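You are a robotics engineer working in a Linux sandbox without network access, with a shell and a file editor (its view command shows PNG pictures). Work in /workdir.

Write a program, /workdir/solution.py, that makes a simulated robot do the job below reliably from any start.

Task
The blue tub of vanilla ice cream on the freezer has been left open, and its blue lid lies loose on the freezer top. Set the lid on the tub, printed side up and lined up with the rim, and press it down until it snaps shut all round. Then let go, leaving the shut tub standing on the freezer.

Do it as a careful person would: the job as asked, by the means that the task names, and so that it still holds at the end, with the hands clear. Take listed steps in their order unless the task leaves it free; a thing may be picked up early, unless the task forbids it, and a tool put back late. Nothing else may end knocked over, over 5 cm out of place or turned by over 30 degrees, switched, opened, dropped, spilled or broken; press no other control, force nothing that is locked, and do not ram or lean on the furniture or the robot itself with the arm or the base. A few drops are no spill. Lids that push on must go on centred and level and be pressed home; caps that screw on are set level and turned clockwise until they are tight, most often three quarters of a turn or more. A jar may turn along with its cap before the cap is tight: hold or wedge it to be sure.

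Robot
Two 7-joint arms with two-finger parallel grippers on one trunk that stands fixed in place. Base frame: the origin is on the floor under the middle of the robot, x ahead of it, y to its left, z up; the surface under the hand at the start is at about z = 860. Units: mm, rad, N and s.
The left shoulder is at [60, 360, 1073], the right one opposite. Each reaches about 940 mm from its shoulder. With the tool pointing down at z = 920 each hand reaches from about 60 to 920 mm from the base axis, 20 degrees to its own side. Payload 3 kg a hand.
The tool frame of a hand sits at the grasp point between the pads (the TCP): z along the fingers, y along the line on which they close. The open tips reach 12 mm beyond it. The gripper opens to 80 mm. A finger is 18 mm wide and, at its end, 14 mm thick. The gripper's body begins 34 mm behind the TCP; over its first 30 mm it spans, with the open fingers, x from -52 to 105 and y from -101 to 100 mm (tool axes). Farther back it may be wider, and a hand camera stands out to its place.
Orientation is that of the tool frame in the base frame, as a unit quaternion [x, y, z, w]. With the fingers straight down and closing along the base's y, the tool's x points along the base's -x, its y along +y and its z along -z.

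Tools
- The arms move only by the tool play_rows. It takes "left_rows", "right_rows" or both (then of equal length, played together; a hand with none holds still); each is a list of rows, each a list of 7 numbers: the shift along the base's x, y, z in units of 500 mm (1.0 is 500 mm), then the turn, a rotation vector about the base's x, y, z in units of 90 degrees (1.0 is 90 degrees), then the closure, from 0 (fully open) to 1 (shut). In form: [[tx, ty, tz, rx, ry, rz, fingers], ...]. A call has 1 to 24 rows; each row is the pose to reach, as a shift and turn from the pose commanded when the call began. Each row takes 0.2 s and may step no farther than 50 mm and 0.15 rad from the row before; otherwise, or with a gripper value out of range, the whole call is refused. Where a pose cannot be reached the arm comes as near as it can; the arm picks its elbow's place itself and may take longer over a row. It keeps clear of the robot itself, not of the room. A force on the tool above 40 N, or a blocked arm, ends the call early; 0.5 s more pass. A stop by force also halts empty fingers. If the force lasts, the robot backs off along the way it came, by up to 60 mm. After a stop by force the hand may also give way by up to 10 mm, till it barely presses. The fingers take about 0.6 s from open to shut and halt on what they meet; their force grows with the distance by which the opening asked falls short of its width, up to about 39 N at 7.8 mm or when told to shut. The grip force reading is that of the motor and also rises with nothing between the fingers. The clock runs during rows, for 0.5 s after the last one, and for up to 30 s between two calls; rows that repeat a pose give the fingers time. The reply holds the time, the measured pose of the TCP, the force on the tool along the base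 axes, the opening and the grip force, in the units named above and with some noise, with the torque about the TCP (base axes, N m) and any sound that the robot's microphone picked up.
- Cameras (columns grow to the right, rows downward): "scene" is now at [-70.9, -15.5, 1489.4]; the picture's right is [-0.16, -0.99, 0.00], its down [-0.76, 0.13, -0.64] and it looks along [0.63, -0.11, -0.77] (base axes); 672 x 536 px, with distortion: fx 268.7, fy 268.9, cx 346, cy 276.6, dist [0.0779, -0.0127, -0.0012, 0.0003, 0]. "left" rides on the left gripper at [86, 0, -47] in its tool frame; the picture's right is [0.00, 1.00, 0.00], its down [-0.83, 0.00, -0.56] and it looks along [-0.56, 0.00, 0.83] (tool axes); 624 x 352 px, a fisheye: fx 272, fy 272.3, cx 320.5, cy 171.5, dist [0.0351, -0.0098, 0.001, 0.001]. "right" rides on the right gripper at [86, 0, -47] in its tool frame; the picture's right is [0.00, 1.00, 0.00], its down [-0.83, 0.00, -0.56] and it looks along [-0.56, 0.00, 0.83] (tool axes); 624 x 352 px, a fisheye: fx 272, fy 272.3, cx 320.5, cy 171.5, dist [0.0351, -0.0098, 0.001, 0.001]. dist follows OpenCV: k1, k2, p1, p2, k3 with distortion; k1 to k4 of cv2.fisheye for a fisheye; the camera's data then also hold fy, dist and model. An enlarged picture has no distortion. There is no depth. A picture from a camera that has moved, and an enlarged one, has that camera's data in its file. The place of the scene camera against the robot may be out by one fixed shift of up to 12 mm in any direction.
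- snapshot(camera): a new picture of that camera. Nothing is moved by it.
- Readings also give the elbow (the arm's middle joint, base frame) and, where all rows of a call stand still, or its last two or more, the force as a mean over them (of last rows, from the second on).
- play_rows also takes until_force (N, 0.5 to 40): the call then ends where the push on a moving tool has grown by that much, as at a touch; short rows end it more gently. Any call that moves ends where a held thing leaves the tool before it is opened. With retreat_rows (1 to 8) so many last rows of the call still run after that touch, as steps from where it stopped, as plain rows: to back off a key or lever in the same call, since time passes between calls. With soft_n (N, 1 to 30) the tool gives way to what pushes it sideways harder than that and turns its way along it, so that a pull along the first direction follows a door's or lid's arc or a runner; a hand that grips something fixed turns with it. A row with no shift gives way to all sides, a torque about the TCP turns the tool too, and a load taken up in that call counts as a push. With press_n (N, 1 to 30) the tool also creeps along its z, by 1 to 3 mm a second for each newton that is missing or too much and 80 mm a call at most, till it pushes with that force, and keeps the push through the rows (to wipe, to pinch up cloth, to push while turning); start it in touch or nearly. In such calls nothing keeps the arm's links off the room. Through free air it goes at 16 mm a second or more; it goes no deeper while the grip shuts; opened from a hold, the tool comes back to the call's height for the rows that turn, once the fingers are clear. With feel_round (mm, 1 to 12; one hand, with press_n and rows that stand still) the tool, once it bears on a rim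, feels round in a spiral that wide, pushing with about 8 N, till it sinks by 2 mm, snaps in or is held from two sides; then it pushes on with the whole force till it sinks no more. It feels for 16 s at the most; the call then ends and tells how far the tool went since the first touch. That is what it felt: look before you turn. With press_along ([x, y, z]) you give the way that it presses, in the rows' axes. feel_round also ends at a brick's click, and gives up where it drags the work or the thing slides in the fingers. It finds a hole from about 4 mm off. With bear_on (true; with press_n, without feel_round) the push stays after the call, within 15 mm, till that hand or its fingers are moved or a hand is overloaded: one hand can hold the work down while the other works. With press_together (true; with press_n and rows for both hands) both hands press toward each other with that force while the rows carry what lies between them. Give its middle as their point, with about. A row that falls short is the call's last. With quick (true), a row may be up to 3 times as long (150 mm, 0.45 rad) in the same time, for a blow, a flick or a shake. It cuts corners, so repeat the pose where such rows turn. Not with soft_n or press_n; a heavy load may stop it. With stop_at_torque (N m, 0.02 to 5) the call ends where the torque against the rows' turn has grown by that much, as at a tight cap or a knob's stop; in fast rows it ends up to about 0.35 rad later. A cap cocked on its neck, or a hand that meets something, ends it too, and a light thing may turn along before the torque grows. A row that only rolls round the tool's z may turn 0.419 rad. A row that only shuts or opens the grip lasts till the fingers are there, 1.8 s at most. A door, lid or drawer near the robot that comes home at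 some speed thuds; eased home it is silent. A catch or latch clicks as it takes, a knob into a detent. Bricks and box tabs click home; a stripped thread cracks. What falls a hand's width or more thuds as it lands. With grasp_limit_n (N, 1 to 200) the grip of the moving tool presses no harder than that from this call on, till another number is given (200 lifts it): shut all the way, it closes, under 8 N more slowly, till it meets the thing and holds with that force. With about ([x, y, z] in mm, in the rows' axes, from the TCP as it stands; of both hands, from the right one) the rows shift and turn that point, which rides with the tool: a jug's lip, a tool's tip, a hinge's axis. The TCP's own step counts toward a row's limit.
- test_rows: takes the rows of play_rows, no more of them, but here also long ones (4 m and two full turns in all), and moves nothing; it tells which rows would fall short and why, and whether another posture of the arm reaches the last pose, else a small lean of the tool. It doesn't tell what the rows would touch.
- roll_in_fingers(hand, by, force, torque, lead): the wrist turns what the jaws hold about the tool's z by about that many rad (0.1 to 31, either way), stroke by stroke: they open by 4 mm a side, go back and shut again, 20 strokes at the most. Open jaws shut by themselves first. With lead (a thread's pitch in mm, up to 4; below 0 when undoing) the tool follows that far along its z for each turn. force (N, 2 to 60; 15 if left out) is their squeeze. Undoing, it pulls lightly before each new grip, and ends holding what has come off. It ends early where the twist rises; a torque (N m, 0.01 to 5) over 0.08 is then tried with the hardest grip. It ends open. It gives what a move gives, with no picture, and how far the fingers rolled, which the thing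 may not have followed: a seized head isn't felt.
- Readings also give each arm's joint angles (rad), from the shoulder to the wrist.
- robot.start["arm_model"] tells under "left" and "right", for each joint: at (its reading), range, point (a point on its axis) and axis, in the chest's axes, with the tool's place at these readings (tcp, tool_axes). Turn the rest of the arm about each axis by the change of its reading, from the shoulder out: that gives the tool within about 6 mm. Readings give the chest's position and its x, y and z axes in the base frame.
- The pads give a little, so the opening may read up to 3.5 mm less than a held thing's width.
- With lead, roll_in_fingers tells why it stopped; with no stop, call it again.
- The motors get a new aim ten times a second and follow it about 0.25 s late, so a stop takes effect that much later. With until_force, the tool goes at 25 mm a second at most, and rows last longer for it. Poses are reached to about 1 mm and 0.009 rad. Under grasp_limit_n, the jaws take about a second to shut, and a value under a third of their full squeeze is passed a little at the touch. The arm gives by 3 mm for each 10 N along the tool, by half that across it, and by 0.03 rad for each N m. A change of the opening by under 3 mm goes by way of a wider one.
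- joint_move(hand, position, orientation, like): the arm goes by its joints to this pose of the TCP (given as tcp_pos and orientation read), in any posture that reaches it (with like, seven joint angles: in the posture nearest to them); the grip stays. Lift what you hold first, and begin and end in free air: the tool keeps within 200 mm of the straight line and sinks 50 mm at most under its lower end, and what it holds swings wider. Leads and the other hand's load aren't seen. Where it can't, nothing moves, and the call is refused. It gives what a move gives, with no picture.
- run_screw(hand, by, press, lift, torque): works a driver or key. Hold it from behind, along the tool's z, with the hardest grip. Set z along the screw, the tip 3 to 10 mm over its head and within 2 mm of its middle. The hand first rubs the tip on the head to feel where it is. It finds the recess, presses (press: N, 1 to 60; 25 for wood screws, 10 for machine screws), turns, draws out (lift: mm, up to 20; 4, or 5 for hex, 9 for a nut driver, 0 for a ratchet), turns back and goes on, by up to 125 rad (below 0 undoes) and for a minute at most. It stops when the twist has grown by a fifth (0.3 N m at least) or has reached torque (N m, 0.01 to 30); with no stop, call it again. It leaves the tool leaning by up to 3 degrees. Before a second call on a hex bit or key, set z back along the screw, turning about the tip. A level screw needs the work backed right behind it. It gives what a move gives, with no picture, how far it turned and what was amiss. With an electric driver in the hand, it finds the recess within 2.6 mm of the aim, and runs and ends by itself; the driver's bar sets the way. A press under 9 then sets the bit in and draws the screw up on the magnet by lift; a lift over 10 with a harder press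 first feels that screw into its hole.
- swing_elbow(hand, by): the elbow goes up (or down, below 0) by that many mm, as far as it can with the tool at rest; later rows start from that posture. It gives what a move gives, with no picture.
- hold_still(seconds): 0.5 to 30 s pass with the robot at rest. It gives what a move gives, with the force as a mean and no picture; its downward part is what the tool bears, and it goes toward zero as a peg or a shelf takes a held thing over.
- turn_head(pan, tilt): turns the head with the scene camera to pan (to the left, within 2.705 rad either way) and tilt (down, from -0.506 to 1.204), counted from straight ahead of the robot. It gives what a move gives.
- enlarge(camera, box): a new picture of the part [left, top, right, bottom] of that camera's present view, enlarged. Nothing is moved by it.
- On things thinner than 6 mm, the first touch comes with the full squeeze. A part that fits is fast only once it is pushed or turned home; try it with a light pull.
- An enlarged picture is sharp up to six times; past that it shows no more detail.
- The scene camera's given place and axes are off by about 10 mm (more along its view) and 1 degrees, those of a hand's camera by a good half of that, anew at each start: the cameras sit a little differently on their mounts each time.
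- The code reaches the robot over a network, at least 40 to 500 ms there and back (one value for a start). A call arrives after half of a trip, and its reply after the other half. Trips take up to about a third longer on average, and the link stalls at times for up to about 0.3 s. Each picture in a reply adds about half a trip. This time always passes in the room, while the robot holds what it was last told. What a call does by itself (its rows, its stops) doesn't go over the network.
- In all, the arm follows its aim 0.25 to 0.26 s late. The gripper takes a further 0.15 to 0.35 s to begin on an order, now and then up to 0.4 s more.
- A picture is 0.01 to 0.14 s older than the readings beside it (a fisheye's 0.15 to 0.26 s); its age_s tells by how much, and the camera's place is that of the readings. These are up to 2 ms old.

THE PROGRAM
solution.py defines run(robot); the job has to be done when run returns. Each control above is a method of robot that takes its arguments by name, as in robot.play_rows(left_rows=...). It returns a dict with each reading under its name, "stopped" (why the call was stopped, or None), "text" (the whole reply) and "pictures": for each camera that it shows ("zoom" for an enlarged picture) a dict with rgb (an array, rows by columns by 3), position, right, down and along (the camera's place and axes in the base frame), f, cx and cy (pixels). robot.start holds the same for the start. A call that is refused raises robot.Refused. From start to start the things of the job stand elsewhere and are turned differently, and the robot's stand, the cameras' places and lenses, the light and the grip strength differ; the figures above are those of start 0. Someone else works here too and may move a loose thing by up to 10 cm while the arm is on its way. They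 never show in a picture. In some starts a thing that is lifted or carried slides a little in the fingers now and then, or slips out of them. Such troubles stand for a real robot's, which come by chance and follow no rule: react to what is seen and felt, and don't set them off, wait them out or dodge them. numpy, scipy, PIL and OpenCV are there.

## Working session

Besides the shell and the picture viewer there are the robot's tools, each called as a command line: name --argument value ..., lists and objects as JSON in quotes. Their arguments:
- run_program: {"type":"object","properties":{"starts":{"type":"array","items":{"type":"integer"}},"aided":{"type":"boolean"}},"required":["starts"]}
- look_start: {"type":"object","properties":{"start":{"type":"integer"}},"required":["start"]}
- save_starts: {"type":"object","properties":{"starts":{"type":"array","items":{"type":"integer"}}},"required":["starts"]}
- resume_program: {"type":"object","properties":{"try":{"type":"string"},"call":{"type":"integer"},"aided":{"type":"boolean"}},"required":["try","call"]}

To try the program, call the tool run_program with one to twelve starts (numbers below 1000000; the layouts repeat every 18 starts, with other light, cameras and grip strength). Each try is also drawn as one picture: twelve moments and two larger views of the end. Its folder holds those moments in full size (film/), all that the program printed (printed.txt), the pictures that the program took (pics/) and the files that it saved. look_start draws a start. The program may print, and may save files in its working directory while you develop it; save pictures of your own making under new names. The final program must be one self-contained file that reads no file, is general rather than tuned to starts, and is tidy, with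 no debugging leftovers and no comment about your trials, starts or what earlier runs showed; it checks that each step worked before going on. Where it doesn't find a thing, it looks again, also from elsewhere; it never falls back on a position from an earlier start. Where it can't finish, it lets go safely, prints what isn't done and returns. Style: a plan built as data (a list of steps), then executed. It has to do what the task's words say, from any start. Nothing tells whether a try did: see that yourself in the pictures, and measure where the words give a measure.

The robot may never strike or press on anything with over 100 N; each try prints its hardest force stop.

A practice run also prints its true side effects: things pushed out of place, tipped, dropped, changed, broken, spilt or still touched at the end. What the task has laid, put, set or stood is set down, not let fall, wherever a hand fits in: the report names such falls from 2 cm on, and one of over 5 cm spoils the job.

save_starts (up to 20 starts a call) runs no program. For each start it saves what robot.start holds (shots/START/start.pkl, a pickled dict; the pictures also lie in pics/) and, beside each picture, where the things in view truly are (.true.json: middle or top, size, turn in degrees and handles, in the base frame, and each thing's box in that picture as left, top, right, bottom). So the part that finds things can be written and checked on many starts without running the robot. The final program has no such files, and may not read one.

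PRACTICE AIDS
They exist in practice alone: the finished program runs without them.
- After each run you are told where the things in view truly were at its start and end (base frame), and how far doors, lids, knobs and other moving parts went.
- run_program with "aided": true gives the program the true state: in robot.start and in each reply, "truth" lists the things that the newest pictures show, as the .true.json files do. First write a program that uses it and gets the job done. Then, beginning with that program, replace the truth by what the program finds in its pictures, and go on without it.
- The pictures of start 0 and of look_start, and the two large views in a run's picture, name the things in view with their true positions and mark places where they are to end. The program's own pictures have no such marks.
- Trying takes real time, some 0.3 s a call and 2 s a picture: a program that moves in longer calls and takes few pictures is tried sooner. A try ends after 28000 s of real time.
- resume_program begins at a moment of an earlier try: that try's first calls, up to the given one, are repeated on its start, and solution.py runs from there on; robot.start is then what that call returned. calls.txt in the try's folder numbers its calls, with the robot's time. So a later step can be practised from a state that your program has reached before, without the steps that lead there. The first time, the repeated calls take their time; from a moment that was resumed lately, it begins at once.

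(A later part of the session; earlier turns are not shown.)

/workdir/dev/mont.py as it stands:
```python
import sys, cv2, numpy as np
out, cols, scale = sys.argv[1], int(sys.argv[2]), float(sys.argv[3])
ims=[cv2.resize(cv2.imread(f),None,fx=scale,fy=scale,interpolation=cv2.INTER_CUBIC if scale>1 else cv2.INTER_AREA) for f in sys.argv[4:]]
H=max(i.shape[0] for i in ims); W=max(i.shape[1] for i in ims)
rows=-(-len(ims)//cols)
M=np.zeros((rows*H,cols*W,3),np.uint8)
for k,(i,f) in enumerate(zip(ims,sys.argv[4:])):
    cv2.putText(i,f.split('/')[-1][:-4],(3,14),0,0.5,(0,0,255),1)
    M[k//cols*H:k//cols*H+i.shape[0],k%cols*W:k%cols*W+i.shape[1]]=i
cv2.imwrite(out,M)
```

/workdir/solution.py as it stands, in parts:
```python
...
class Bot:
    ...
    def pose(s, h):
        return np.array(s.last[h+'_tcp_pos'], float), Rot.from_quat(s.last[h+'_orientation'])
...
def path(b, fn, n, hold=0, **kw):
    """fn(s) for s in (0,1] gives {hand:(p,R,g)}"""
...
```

```bash
cd /workdir; cat > dev/core.py <<'E'
import numpy as np, cv2, pickle
from scipy.spatial.transform import Rotation
HANDS = ('left', 'right')
SIDE = {'left': 1, 'right': -1}
UP = np.array([0., 0., 1.])
TIP = np.array([-9., 0., 12.4])
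rad = np.radians
def heading(yaw):
    yaw = np.asarray(yaw, float)
    return np.stack([np.cos(yaw), np.sin(yaw), 0 * yaw], -1)
def wrap(a, period=2*np.pi): return (a + period/2) % period - period/2
def tool_axes(pose):
    ahead, lean = heading(pose[..., 3]), pose[..., 4:5]
    return np.stack([-np.cos(lean)*ahead - np.sin(lean)*UP, heading(pose[..., 3] + np.pi/2), np.sin(lean)*ahead - np.cos(lean)*UP], -2)
def tool_frame(pose):
    axes = tool_axes(pose)
    return pose[:3] - TIP @ axes, Rotation.from_matrix(axes.T)
TH = np.linspace(0, 2*np.pi, 1440, endpoint=False)
def outline(a, b, th=TH):
    return np.stack([a*np.cos(th), b*np.sin(th)], 1) / ((np.abs(np.cos(th))**3.92 + np.abs(np.sin(th))**3.92)**(1/3.92))[:, None]
def chord(normal, width=60.):
    edge = outline(85., 58.3); n, t = heading(normal)[:2], heading(normal+np.pi/2)[:2]
    front = edge[edge @ n > 0]
    for depth in np.arange((edge @ n).max(), 0, -.05):
        cap = front[front @ n >= depth] @ t
        if np.ptp(cap) >= width: return n*depth + t*(cap.min()+cap.max())/2
def clamp(grip, lid, gap=0., lean=rad(12)):
    normal, m = grip
    c, s = np.cos(lid[3]), np.sin(lid[3])
    out = np.array([c*m[0]-s*m[1], s*m[0]+c*m[1], 0]) + gap*heading(lid[3]+normal)
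    return {'left': np.r_[lid[:3]+out, lid[3]+normal-np.pi, lean], 'right': np.r_[lid[:3]-out, lid[3]+normal, lean]}
class Arms:
    def __init__(s, robot):
        s.robot, s.reply, s.truth = robot, robot.start, {}
        s.aim, s.pose, s.closure = {}, {h: np.zeros(5) for h in HANDS}, dict.fromkeys(HANDS, 0.)
        s.note(robot.start)
        for h in HANDS: s.sync(h)
    def note(s, rep):
        for t in rep.get('truth') or []: s.truth[t['name']] = t
        return rep
    def measured(s, h):
        axes = Rotation.from_quat(s.reply[h+'_orientation']).as_matrix().T
        yaw = s.pose[h][3] + wrap(np.arctan2(-axes[1,0], axes[1,1]) - s.pose[h][3])
        return np.r_[s.reply[h+'_tcp_pos'] + TIP @ axes, yaw, np.arcsin(-axes[0,2])]
    def sync(s, h):
        s.aim[h] = np.array(s.reply[h+'_tcp_pos'], float), Rotation.from_quat(s.reply[h+'_orientation'])
        s.pose[h] = s.measured(h)
    def force(s, h): return np.array(s.reply.get(h+'_mean force', s.reply[h+'_contact_force']))
    def play(s, path, **kw):
        for i in range(0, len(path), 20):
            part = path[i:i+20]; rows = {}
            for h in part[0]:
                p0, r0 = s.aim[h]
                rows[h+'_rows'] = [[*((p-p0)/500), *((r*r0.inv()).as_rotvec()/(np.pi/2)), s.closure[h]] for p, r in (tool_frame(g[h]) for g in part)]
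            s.reply = s.robot.play_rows(**rows, **kw)
            for h in part[0]:
                s.pose[h], s.aim[h] = part[-1][h], tool_frame(part[-1][h])
                if s.reply['stopped'] or kw.get('press_n'): s.sync(h)
            if s.reply['stopped']: return False
        return True
    def move(s, goal, step=40., hold=0, **kw):
        n = int(max(1, *(np.ceil(max(np.linalg.norm(g[:3]-s.pose[h][:3])/step, np.abs(g[3:]-s.pose[h][3:]).sum()/.11)) for h, g in goal.items())))
        return s.play([{h: s.pose[h] + (g-s.pose[h])*min(k/n, 1) for h, g in goal.items()} for k in range(1, n+1+hold)], **kw)
    def thing(s, name='lid', cam='scene'):
        s.note(s.robot.snapshot(camera=cam)); t = s.truth[name]
        return np.array([*t['centre'], rad(t['yaw']) % np.pi]), t
    def show(s, tag):
        r = s.reply
        snd = [l for l in r['text'].split('\n') if not l.startswith(('time','left','right','chest','head','stopped'))]
        print(tag, r['time'], *[f"{h[0]} {np.round(s.measured(h)*[1,1,1,57.3,57.3]-[0,0,860,0,0],1)} F{s.force(h)} w{r[h+'_width']}" for h in HANDS], (r['stopped'] or '')[:150], snd or '')
E
cat dev/core.py > solution.py; cat >> solution.py <<'E'

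def run(robot):
    A = Arms(robot)
    A.move({'left': np.array([480,130,1200,0,0.]), 'right': np.array([480,-170,1200,np.pi/2,0.])})
    robot.turn_head(pan=0, tilt=0.35)
    robot.enlarge(camera='scene', box=[200,170,500,410]); A.show('photo')
    A.move({'left': np.array([430,130,1200,0,0.]), 'right': np.array([430,-230,1200,np.pi/2,rad(45)])})
    robot.snapshot(camera='right')
    robot.turn_head(pan=0, tilt=0.8)
    A.move({'left': np.array([450,330,1150,0,0.]), 'right': np.array([500,-250,1100,0,0.])})
    lid, _ = A.thing()
    A.closure = dict(left=.25, right=.25)
    A.move({'right': np.array([lid[0]+66+18, lid[1], 930, 0, 0.])}); A.move({'right': np.array([lid[0]+66+18, lid[1], 864.5, 0, 0.])}, step=15)
    A.move({'right': np.array([lid[0]+58+18-100, lid[1], 864.5, 0, 0.])}, step=10); A.move({'right': np.array([lid[0]+66+18-100, lid[1], 1000, 0, 0.])})
    for normal, mode, turn in ((45, 'pos', -40), (-45, 'tog', 50), (90, 'pos', 0), (45, 'tog', 0)):
        g = rad(normal), chord(rad(normal))
        lid, t = A.thing(); lid[2] = 865
        al = lid[3] + np.arctan2(g[1][1], g[1][0]); lid[3] += wrap(al-np.pi/2, np.pi) + np.pi/2 - al
        if normal == 90:
            g0 = 0., chord(0.); l0 = lid.copy(); l0[3] %= np.pi
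            A.move(clamp(g0, l0+[0,0,130,0], 8)); A.move(clamp(g0, l0+[0,0,20,0], 8)); A.move(clamp(g0, l0, 8), step=5); A.move(clamp(g0, l0, -2.5), step=2)
            l1 = np.array([600,-150,865,rad(145)])
            A.play([clamp(g0, l0+(l1-l0)*k/12, -2.5) for k in range(1,13)]); A.move(clamp(g0, l1, 8)); A.move(clamp(g0, l1+[0,0,130,0], 8))
            lid, t = A.thing(); lid[2] = 865; lid[3] -= np.pi
        print('GRIP', normal, g[1], mode, lid, t['yaw'])
        A.move(clamp(g, lid+[0,0,130,0], 8)); A.move(clamp(g, lid+[0,0,20,0], 8)); A.move(clamp(g, lid, 8), step=5, until_force=5); A.show('down')
        def rep(tag):
            A.show(tag); l, t = A.thing(); m = (A.measured('left')+A.measured('right'))/2; d = A.measured('left')-A.measured('right')
            print('      lid-mid', np.round(l[:3]-m[:3],1), 'yaw', np.round(np.degrees(wrap(l[3]-np.arctan2(d[1],d[0])+np.arctan2(g[1][1],g[1][0]), np.pi)),1), 'tilt', t['tilt'], 'gap', round(np.hypot(*d[:2])/2-np.hypot(*g[1]),2))
        if mode == 'pos':
            for gap in (2, 0, -1, -2, -3, -4):
                A.move(clamp(g, lid, gap), step=2, hold=2); A.show(f'gap {gap}')
                if np.linalg.norm(A.force('left')-A.force('right'))/2 > 6.5: break
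            kw = {}
        else:
            gap = 0
            A.move(clamp(g, lid, 2), step=2); kw = dict(press_n=7, press_together=True)
            A.move(dict(A.pose), hold=8, **kw)
        rep('clamped')
        def carry(a, b, n, l0=12, l1=12):
            if mode == 'pos':
                A.play([clamp(g, a+(b-a)*min(k/n,1), gap, rad(l0+(l1-l0)*min(k/n,1))) for k in range(1,n+3)])
            else:
                mid = (A.measured('left')+A.measured('right'))[:3]/2
                rows = [[*((b-a)[:3]*min(k/n,1)/500), 0, 0, (b-a)[3]*min(k/n,1)/(np.pi/2), .25] for k in range(1, n+3)]
                A.reply = robot.play_rows(left_rows=rows, right_rows=rows, about=list(mid-A.reply['right_tcp_pos']), **kw)
                for h in HANDS: A.sync(h)
        up = lid+[0,0,110,0]; carry(lid, up, 10); rep('lifted')
        far = up+[20,60,0,rad(turn)]; carry(up, far, 12); rep('turned')
        if mode == 'pos':
            carry(far, far, 8, 12, 30); rep('lean30'); robot.snapshot(camera='left'); carry(far, far, 8, 30, 12); rep('lean12')
        robot.snapshot(camera='left'); robot.snapshot(camera='right')
        carry(far, up, 12); carry(up, lid, 10); rep('set')
        A.move(clamp(g, lid, 8), step=4); A.move(clamp(g, lid+[0,0,130,0], 8))
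E
```

```text
(no output)
```

run_program --starts '[3]' --aided true

```text
start 3: the program ran to its end; ended at 158 s after 107 calls; force stops 0; side effects: none; picture: runs/016_start3/film.png
truly, at the start (base frame, mm): ice cream tub middle [692.0, 168.0, 905.0], turned 68.0 degrees; lid middle [700.0, -150.0, 865.0], turned -90.0 degrees
truly, at the end (base frame, mm): ice cream tub middle [692.0, 168.0, 905.0], turned 68.0 degrees; lid middle [605.0, -148.0, 865.0], turned -19.0 degrees; left chest thermostat dial middle [486.0, -70.0, 668.0], turned to 90.0 degrees (shut 0.0, open 180.0); left freezer lid middle [1064.0, -3.0, 827.0], turned to -0.0 degrees (shut 0.0, open 56.0)
truly, parts that move: left freezer lid turns from 0 (shut) to 56 (open) degrees: -0 at the start, -0 to -0 on the way, -0 at the end; left chest thermostat dial turns from 0 (shut) to 180 (open) degrees: 90 at the start, 90 to 90 on the way, 90 at the end; left carton flap turns from 0 (shut) to 190 (open) degrees: 234.1 at the start, 234.1 to 234.1 on the way, 234.1 at the end
16.5 l [ 653.9  -38.6  116.9 -122.4   29.9] F[5.77 6.99 0.02] w60.0 r [ 587.5 -137.   113.4   57.7   29.8] F[-4.92 -7.35 -0.03] w60.2  
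      lid-mid [ 0.3 -0.2 -0.2] yaw 2.1 tilt 1 gap 1.36
lean12 119.5 l [ 653.6  -38.1  116.8 -122.4   11.9] F[5.77 8.47 0.44] w59.8 r [ 587.2 -136.2  114.1   57.6   11.8] F[-5.7  -8.14 -0.5 ] w60.2  
      lid-mid [-0.4  0.2 -0.5] yaw 2.1 tilt 1 gap 1.19
set 126.3 l [ 633.1  -98.5    6.  -122.4   11.9] F[ 5.35  8.32 -0.23] w59.9 r [ 566.4 -196.6    3.9   57.5   11.9] F[-5.63 -8.48  1.38] w60.2  
      lid-mid [ 0.2 -0.5  0. ] yaw 2.2 tilt 0 gap 1.3
GRIP 45 [63.4458478  35.98973681] tog [ 599.         -149.          865.            2.58308729] -32.0
down 136.8 l [ 573.4 -125.3   14.4  -49.6   12. ] F[ 0.4 -1.5 -0.6] w60.0 r [ 631.3 -168.7   13.2  138.1   12.1] F[-0.1 -0.9  0.7] w60.1 stopped in row 4 (right hand): the force on the tool changed by as much as was asked; the commanded pose now lies on the row's line, as far along as t 
clamped 146.1 l [ 525.3 -148.7    9.4   12.8   12.3] F[-4.61  0.51  7.56] w59.9 r [ 671.4 -150.1   11.5  192.8   11.5] F[ 7.31  0.11 10.57] w60.0  
      lid-mid [ 6.7  0.4 -5.5] yaw 12.1 tilt 0 gap 0.11
lifted 148.5 l [ 532.9 -150.4   75.9   12.4   12.2] F[-0.8 -0.1  0. ] w60.0 r [ 659.5 -157.    78.8  192.1   12. ] F[-1.1 -0.2  0.6] w60.0 stopped in row 8 (left hand): the arm was blocked (hand on the other arm); the commanded pose is now the measured one ['the left wrist leant on something, up to 54 N', 'hardest press of base, trunk or arm so far: 53 N', 'stops so far: 1']
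      lid-mid [  8.8   4.7 -72.4] yaw 14.5 tilt 0 gap -9.55
turned 150.1 l [ 535.3 -143.8   74.4   11.    12.2] F[ 0.2  1.1 -1.1] w60.0 r [ 661.7 -146.8   77.2  191.5   12. ] F[0.1 1.1 1. ] w60.0 stopped in row 5 (right hand): the arm was blocked (forearm on the other arm); the commanded pose is now the measured one ['the left wrist leant on something, up to 41 N', 'hardest press of base, trunk or arm so far: 53 N', 'stops so far: 2']
      lid-mid [  6.5  -3.7 -70.8] yaw 12.9 tilt 0 gap -9.71
set 153.3 l [ 532.8 -163.8   52.4    9.4   12.4] F[-0.6 -0.1  0.1] w60.0 r [ 654.3 -168.9   50.1  189.9   12.4] F[0.  0.1 0.9] w60.0 stopped in row 4 (right hand): the arm was blocked (forearm on the other arm); the commanded pose is now the measured one ['the right forearm leant on something, up to 34 N', 'hardest press of base, trunk or arm so far: 53 N', 'stops so far: 4']
      lid-mid [ 11.4  17.4 -46.3] yaw 14.0 tilt 0 gap -12.14
```

```bash
cd /workdir; cut -c1-330 runs/016_start3/printed.txt; ls runs/016_start3/pics | head -50 | tr '\n' ' '
```

```text
photo 3.6 l [479.8 130.5 340.2   0.   -0. ] F[-0.4  0.4 -0.4] w80.0 r [ 4.800e+02 -1.701e+02  3.403e+02  9.030e+01  1.000e-01] F[ 0.2 -0.7  0.3] w80.0  
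GRIP 45 [63.4458478  35.98973681] pos [ 598.         -150.          865.            1.57079633] -90.0
down 32.0 l [556.4 -80.1   5.3 -45.   12. ] F[ 0.5  0.5 -0.2] w59.8 r [ 639.6 -218.5    5.2  135.1   11.9] F[-0.2 -0.1  0.7] w60.1  
gap 2 33.8 l [561.  -84.    4.8 -44.9  12. ] F[-0.24  2.64  1.  ] w60.3 r [ 635.3 -215.1    4.3  135.2   11.8] F[ 0.67 -2.38  0.25] w60.4  
gap 0 35.2 l [562.  -84.5   4.4 -44.7  11.9] F[-0.92  4.7   0.88] w60.5 r [ 633.9 -215.2    4.7  135.3   11.7] F[ 0.58 -5.1  -0.17] w60.5  
gap -1 36.5 l [562.9 -84.7   4.3 -44.6  11.7] F[-1.72  6.62  1.71] w60.7 r [ 633.7 -215.5    4.8  135.5   11.8] F[ 1.53 -6.51 -0.09] w60.5  
clamped 36.5 l [562.9 -84.7   4.3 -44.6  11.7] F[-1.72  6.62  1.71] w60.7 r [ 633.7 -215.5    4.8  135.5   11.8] F[ 1.53 -6.51 -0.09] w60.5  
      lid-mid [-0.3  0.1  0.5] yaw -0.9 tilt 0 gap 1.4
lifted 39.6 l [562.9 -84.9 113.  -44.7  11.6] F[-1.36  6.21  0.33] w61.1 r [ 633.4 -215.7  114.2  135.5   11.6] F[ 1.02 -6.24  0.24] w60.5  
      lid-mid [-0.1  0.3  0.4] yaw -0.8 tilt 0 gap 1.34
turned 43.2 l [632.9 -16.4 114.8 -84.5  12.1] F[ 2.31  3.66 -0.01] w60.7 r [ 603.4 -162.5  114.4   95.5   11.9] F[-2.38 -3.53 -0.03] w60.6  
      lid-mid [-0.1  0.5  0.4] yaw -1.0 tilt 0 gap 1.55
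lean30 46.0 l [633.3 -16.  114.8 -84.6  29.9] F[2.51 4.76 0.16] w60.7 r [ 604.6 -162.   115.5   95.3   29.9] F[-2.85 -4.83 -0.26] w60.8  
      lid-mid [ 0.  -0.  -0.2] yaw -0.3 tilt 1 gap 1.44
lean12 48.9 l [633.3 -16.8 115.  -84.4  11.7] F[2.48 4.69 0.24] w60.6 r [ 604.2 -162.9  115.1   95.3   11.9] F[-2.71 -4.85  0.08] w60.5  
      lid-mid [ 0.3 -0.2 -0.1] yaw -0.2 tilt 1 gap 1.55
set 55.9 l [562.2 -84.8   4.1 -44.5  11.7] F[-1.34  5.65  0.44] w60.3 r [ 634.5 -215.2    5.8  135.5   11.7] F[ 1.08 -5.99  0.09] w60.8  
      lid-mid [-0.4 -0.   1.1] yaw -0.5 tilt 0 gap 1.59
GRIP -45 [ 63.4458478  -35.98973681] tog [ 598.         -150.          865.            1.58824962] -89.0
down 65.4 l [ 637.5  -80.2    3.9 -133.7   11.8] F[ 0.3 -0.4  0. ] w59.9 r [ 557.6 -220.3    5.6   46.1   12.1] F[0.9 0.  0.2] w60.0  
clamped 69.0 l [ 633.5  -84.3    5.3 -134.2   11.8] F[0.86 6.24 0.66] w61.2 r [ 564.1 -215.9    5.    45.4   11.9] F[-1.09 -6.27  0.02] w60.7  
      lid-mid [-0.8  0.1 -0.2] yaw 0.2 tilt 0 gap 1.44
lifted 72.2 l [ 633.7  -83.8  114.8 -134.2   11.8] F[1.25 7.78 0.24] w60.8 r [ 564.1 -215.6  115.1   45.4   12. ] F[-1.26 -7.7  -0.05] w60.8  
      lid-mid [ 0.1 -0.3  0. ] yaw 1.3 tilt 0 gap 1.57
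turned 75.7 l [593.7 -21.1 113.9 -84.4  11.9] F[-5.35  6.56 -0.28] w60.8 r [ 649.  -159.4  115.7   95.    11.8] F[ 5.67 -6.36  0.38] w60.8  
      lid-mid [-0.4 -0.7  0.2] yaw 0.6 tilt 1 gap 1.51
set 82.7 l [ 633.7  -84.3    4.7 -134.5   11.9] F[1.13 7.53 0.64] w61.2 r [ 563.7 -215.8    5.4   45.3   11.9] F[-1.4  -7.31 -0.29] w61.2  
      lid-mid [ 0.3  0.  -0.1] yaw 0.5 tilt 0 gap 1.54
GRIP 90 [1.77511888e-15 5.80000000e+01] pos [ 6.00000000e+02 -1.49000000e+02  8.65000000e+02 -5.75958653e-01] -33.0
down 103.6 l [ 633.9  -96.6    5.9 -122.3   12. ] F[0.3 0.1 0.1] w59.7 r [ 564.7 -201.     3.9   57.8   12. ] F[ 0.1  0.1 -0.4] w59.8  
gap 2 105.5 l [ 633.4  -99.     5.6 -122.3   11.9] F[2.47 4.51 0.1 ] w59.7 r [ 566.1 -197.     4.    57.8   11.8] F[-2.31 -4.27 -0.02] w59.8  
gap 0 107.0 l [ 633.9  -98.4    5.9 -122.2   11.7] F[5.3  8.24 0.19] w59.7 r [ 566.9 -196.3    3.8   57.7   11.6] F[-5.15 -8.51  0.76] w59.8  
clamped 107.0 l [ 633.9  -98.4    5.9 -122.2   11.7] F[5.3  8.24 0.19] w59.7 r [ 566.9 -196.3    3.8   57.7   11.6] F[-5.15 -8.51  0.76] w59.8  
      lid-mid [ 0.6 -0.6  0.2] yaw 2.4 tilt 0 gap 1.32
lifted 110.2 l [ 633.4  -98.2  116.3 -122.2   11.7] F[5.09 8.24 0.08] w59.7 r [ 566.4 -196.2  114.2   57.7   11.7] F[-5.01 -8.64 -0.14] w60.2  
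      lid-mid [ 0.1 -0.8 -0.2] yaw 2.4 tilt 0 gap 1.36
turned 113.7 l [ 653.   -38.2  116.9 -122.    11.7] F[5.05 6.59 0.09] w59.7 r [ 587.  -136.6  114.3   58.    11.6] F[-4.92 -6.74 -0.42] w60.2  
      lid-mid [-0.   0.4  0.4] yaw 1.9 tilt 1 gap 1.24
lean30 116.5 l [ 653.9  -38.6  116.9 -122.4   29.9] F[5.77 6.99 0.02] w60.0 r [ 587.5 -137.   113.4   57.7   29.8] F[-4.92 -7.35 -0.03] w60.2  
      lid-mid [ 0.3 -0.2 -0.2] yaw 2.1 tilt 1 gap 1.36
lean12 119.5 l [ 653.6  -38.1  116.8 -122.4   11.9] F[5.77 8.47 0.44] w59.8 r [ 587.2 -136.2  114.1   57.6   11.8] F[-5.7  -8.14 -0.5 ] w60.2  
      lid-mid [-0.4  0.2 -0.5] yaw 2.1 tilt 1 gap 1.19
set 126.3 l [ 633.1  -98.5    6.  -122.4   11.9] F[ 5.35  8.32 -0.23] w59.9 r [ 566.4 -196.6    3.9   57.5   11.9] F[-5.63 -8.48  1.38] w60.2  
      lid-mid [ 0.2 -0.5  0. ] yaw 2.2 tilt 0 gap 1.3
GRIP 45 [63.4458478  35.98973681] tog [ 599.         -149.          865.            2.58308729] -32.0
down 136.8 l [ 573.4 -125.3   14.4  -49.6   12. ] F[ 0.4 -1.5 -0.6] w60.0 r [ 631.3 -168.7   13.2  138.1   12.1] F[-0.1 -0.9  0.7] w60.1 stopped in row 4 (right hand): the force on the tool changed by as much as was asked; the commanded pose now lies on the row's line, as far along as t 
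clamped 146.1 l [ 525.3 -148.7    9.4   12.8   12.3] F[-4.61  0.51  7.56] w59.9 r [ 671.4 -150.1   11.5  192.8   11.5] F[ 7.31  0.11 10.57] w60.0  
      lid-mid [ 6.7  0.4 -5.5] yaw 12.1 tilt 0 gap 0.11
lifted 148.5 l [ 532.9 -150.4   75.9   12.4   12.2] F[-0.8 -0.1  0. ] w60.0 r [ 659.5 -157.    78.8  192.1   12. ] F[-1.1 -0.2  0.6] w60.0 stopped in row 8 (left hand): the arm was blocked (hand on the other arm); the commanded pose is now the measured one ['the left wrist leant on something, up to 54 N', 'hardest press of base,
      lid-mid [  8.8   4.7 -72.4] yaw 14.5 tilt 0 gap -9.55
turned 150.1 l [ 535.3 -143.8   74.4   11.    12.2] F[ 0.2  1.1 -1.1] w60.0 r [ 661.7 -146.8   77.2  191.5   12. ] F[0.1 1.1 1. ] w60.0 stopped in row 5 (right hand): the arm was blocked (forearm on the other arm); the commanded pose is now the measured one ['the left wrist leant on something, up to 41 N', 'hardest press of base
      lid-mid [  6.5  -3.7 -70.8] yaw 12.9 tilt 0 gap -9.71
set 153.3 l [ 532.8 -163.8   52.4    9.4   12.4] F[-0.6 -0.1  0.1] w60.0 r [ 654.3 -168.9   50.1  189.9   12.4] F[0.  0.1 0.9] w60.0 stopped in row 4 (right hand): the arm was blocked (forearm on the other arm); the commanded pose is now the measured one ['the right forearm leant on something, up to 34 N', 'hardest press of base
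      lid-mid [ 11.4  17.4 -46.3] yaw 14.0 tilt 0 gap -12.14
000_left.json 000_left.png 000_right.json 000_right.png 000_scene.json 000_scene.png 003_zoom.json 003_zoom.png 006_right.json 006_right.png 011_scene.json 011_scene.png 017_scene.json 017_scene.png 027_scene.json 027_scene.png 029_scene.json 029_scene.png 031_scene.json 031_scene.png 033_scene.json 033_scene.png 034_left.json 034_left.png 036_scene.json 036_scene.png 037_left.json 037_left.png 038_right.json 038_right.png 042_scene.json 042_scene.png 045_scene.json 045_scene.png 053_scene.json 053_scene.png 055_scene.json 055_scene.png 057_scene.json 057_scene.png 058_left.json 058_left.png 059_right.json 059_right.png 063_scene.json 063_scene.png 066_scene.json 066_scene.png 076_scene.json 076_scene.png 
```

View /workdir/runs/016_start3/film.png

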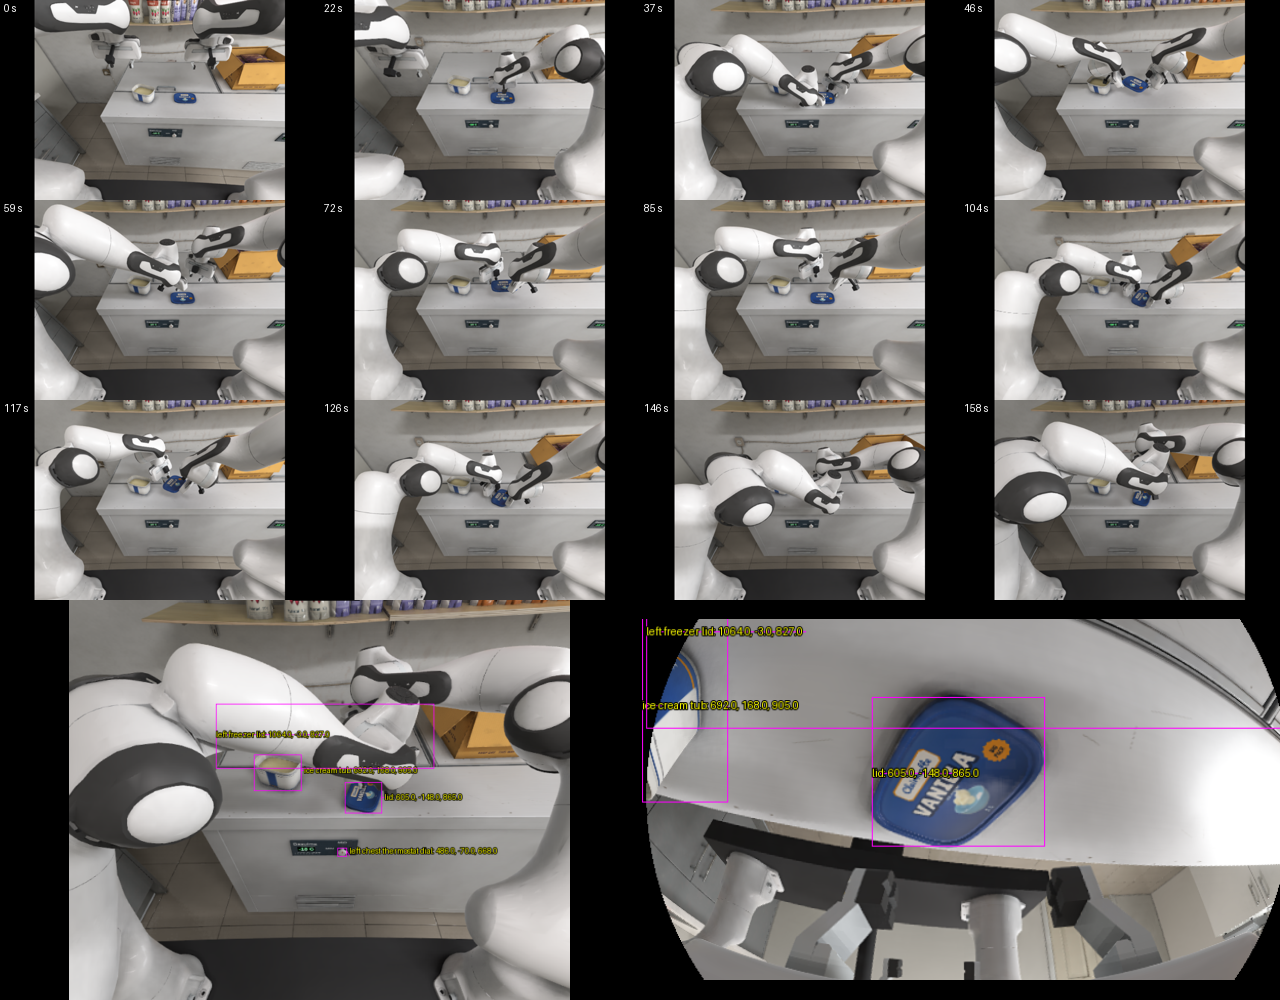

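```bash
cd /workdir/runs/016_start3/pics; python3 ../../../dev/mont.py /tmp/m.png 2 1.4 003_zoom.png 006_right.png 037_left.png 038_right.png 034_left.png 058_left.png; grep -n "row's line" ../calls.txt | head -3; head -30 ../calls.txt | cut -c1-250
```

```text
1 3.6 s play_rows
2 5.0 s turn_head
3 5.1 s enlarge
4 7.3 s play_rows
5 7.4 s snapshot
6 8.9 s turn_head
7 13.5 s play_rows
8 14.5 s play_rows
9 14.6 s snapshot
10 17.1 s play_rows
11 18.7 s play_rows
12 21.5 s play_rows
13 22.9 s play_rows
14 23.0 s snapshot
15 27.8 s play_rows
16 29.2 s play_rows
17 30.6 s play_rows
18 32.0 s play_rows
19 33.8 s play_rows
20 35.2 s play_rows
21 36.5 s play_rows
22 36.6 s snapshot
23 39.6 s play_rows
24 39.7 s snapshot
25 43.2 s play_rows
26 43.3 s snapshot
27 46.0 s play_rows
28 46.1 s snapshot
29 46.3 s snapshot
30 48.9 s play_rows
```

View /tmp/m.png

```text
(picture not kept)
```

```bash
cd /workdir; sed -n '/^def run/,$p' runs/012_start3/solution.py | head -60; cut -c1-200 runs/012_start3/printed.txt | head -50; sed -n '/^def run/,$p' runs/013_start3/solution.py | head -50
```

```text
def run(robot):
    b = Bot(robot); b.look()
    t, at = tp(b, 'ice cream tub')
    b.cmd = {h: v[:2] for h, v in grip(t, at, 81, 95).items()}
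    S = 78
    def rel():
        b.note(robot.snapshot(camera='right'))
        l, la = tp(b, 'lid'); u, ua = tp(b, 'ice cream tub')
        return f"lid-tub {np.round([(l-u)@vec(at), (l-u)@vec(at+np.pi/2)],1)} {round(np.degrees(la-ua))} tub {np.round([(u-t)@vec(at), (u-t)@vec(at+np.pi/2)],1)} {b.truth['lid']['foot_top_z']}"
    for du, dv, da in ((0,0,0),(0,1.5,0),(0,-2.5,0),(2,0,0),(-3,0,0),(0,0,2.5),(0,4,0),(-2.5,-2.5,0),(5,0,0)):
        t, at = tp(b, 'ice cream tub')
        c, a = t+vec(at)*du+vec(at+np.pi/2)*dv, at+np.radians(da)
        b.move(**grip(c, a, S, 98), step=2, turn=0.02)
        out = []
        for z in (93, 91, 89):
            r = b.move(**grip(c, a, S, z), step=1, turn=0.02, hold=3)
            out.append(f"{z}: " + ' '.join(f"{r[h+'_tcp_pos'][2]-870.2:.1f}/{r[h+'_mean force'][2]}" for h in H) + (' SNAP' if 'heard' in r['text'] else ''))
        print(du, dv, da, '|', ' | '.join(out), rel())
        b.move(**grip(c, a, S, 98), step=2, turn=0.02)
    b.show('end')
    lid [693.0, 169.0, 955.0] -112.0 0 [950.0, 960.0]    ice cream tub [692.0, 168.0, 905.0] 68.0 0 [860.0, 949.0]
0 0 0 | 93: 94.2/0.17 93.4/2.78 | 91: 92.4/0.22 92.7/5.9 | 89: 91.0/0.43 91.0/5.62 lid-tub [ 2.2 -0.2] 0 tub [0. 0.] [946.0, 959.0]
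0 1.5 0 | 93: 94.0/0.15 91.8/-0.14 | 91: 93.5/1.52 90.9/1.64 | 89: 90.3/0.74 90.0/2.77 lid-tub [0.9 0.4] 0 tub [0. 0.] [945.0, 959.0]
0 -2.5 0 | 93: 95.0/-0.04 91.3/-0.41 | 91: 94.2/1.91 91.0/1.25 | 89: 91.9/2.76 89.9/2.62 lid-tub [ 1.5 -3.7] 0 tub [0. 0.] [947.0, 959.0]
2 0 0 | 93: 93.9/0.06 91.5/-0.12 | 91: 92.6/0.31 90.6/0.14 | 89: 90.6/0.52 90.3/2.65 lid-tub [ 3.5 -0.7] 0 tub [0. 0.] [946.0, 959.0]
-3 0 0 | 93: 93.7/0.04 91.5/-0.19 | 91: 92.4/0.32 89.7/-0.14 | 89: 90.7/-0.08 87.8/-0.02 lid-tub [-1.3  0.6] 0 tub [-0.9 -0.4] [946.0, 957.0]
0 0 2.5 | 93: 95.1/0.4 91.9/-0.38 | 91: 93.0/0.12 90.2/-0.08 | 89: 90.8/0.84 90.0/2.93 lid-tub [ 1.3 -0.6] 3 tub [0. 0.] [946.0, 959.0]
0 4 0 | 93: 94.3/0.16 91.8/-0.16 | 91: 93.3/1.23 90.6/-0.15 | 89: 91.4/1.96 88.4/1.52 lid-tub [1.1 2.6] 0 tub [0. 0.] [947.0, 959.0]
-2.5 -2.5 0 | 93: 94.2/0.12 91.7/-0.37 | 91: 93.0/0.82 90.2/0.35 | 89: 91.6/1.29 88.3/2.14 lid-tub [-1.1 -2.6] 0 tub [0. 0.] [949.0, 959.0]
5 0 0 | 93: 94.4/-0.36 91.5/-0.22 | 91: 92.6/0.51 89.3/-0.36 | 89: 91.0/0.72 89.1/1.86 lid-tub [ 6.1 -1.8] 0 tub [0. 0.] [948.0, 959.0]
end 97.6 l [729.4, 262.8, 968.9] F[5.6, 10.4, 0.5] r [659.5, 87.5, 966.4] F[-5.1, -10.5, -0.2]  
def run(robot):
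    b = Bot(robot); b.look()
    t, at = tp(b, 'ice cream tub')
    b.cmd = {h: v[:2] for h, v in grip(t, at, 81, 95).items()}
    def rel():
        b.note(robot.snapshot(camera='right'))
        l, la = tp(b, 'lid'); u, ua = tp(b, 'ice cream tub')
        return f"{np.round([(l-u)@vec(at), (l-u)@vec(at+np.pi/2)],1)} {round(np.degrees(la-ua))} tub {np.round([(u-t)@vec(at), (u-t)@vec(at+np.pi/2)],1)} {b.truth['lid']['foot_top_z']}"
    for du, dv, da in ((0,2.5,0),(2.5,0,0),(-2.5,-2.5,0),(0,0,2.5),(2,-2,-2),(0,4,0),(-4,0,0), (0,-7,0)):
        t, at = tp(b, 'ice cream tub')
        c, a = t+vec(at)*du+vec(at+np.pi/2)*dv, at+np.radians(da)
        b.move(**grip(c, a, 81, 98), step=2, turn=0.02)
        b.move(**grip(c, a, 81, 93), step=2, turn=0.02)
        b.move(**grip(c, a, 85.5, 90), step=1, hold=1)
        s1 = rel()
        def wig(s):
            r = 5*min(1, 3*s, 6*(1-s)); ph = s*2*np.pi*2.5
            return grip(c+vec(a)*r*.8*np.cos(ph)+vec(a+np.pi/2)*r*1.2*np.sin(ph), a, 85.5, 90)
        r = path(b, wig, 24)
        print(du, dv, da, '|', s1, '|', rel(), 'SNAP' if 'heard' in r['text'] else '')
        l, la = tp(b, 'lid')
        b.move(**grip(l, la, 87, 90), step=2, turn=0.02)
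        b.move(**grip(l, la, 81, 90), step=2, turn=0.02)
        b.move(**grip(l, la, 81, 98), step=2, turn=0.02)
    b.show('end')
```

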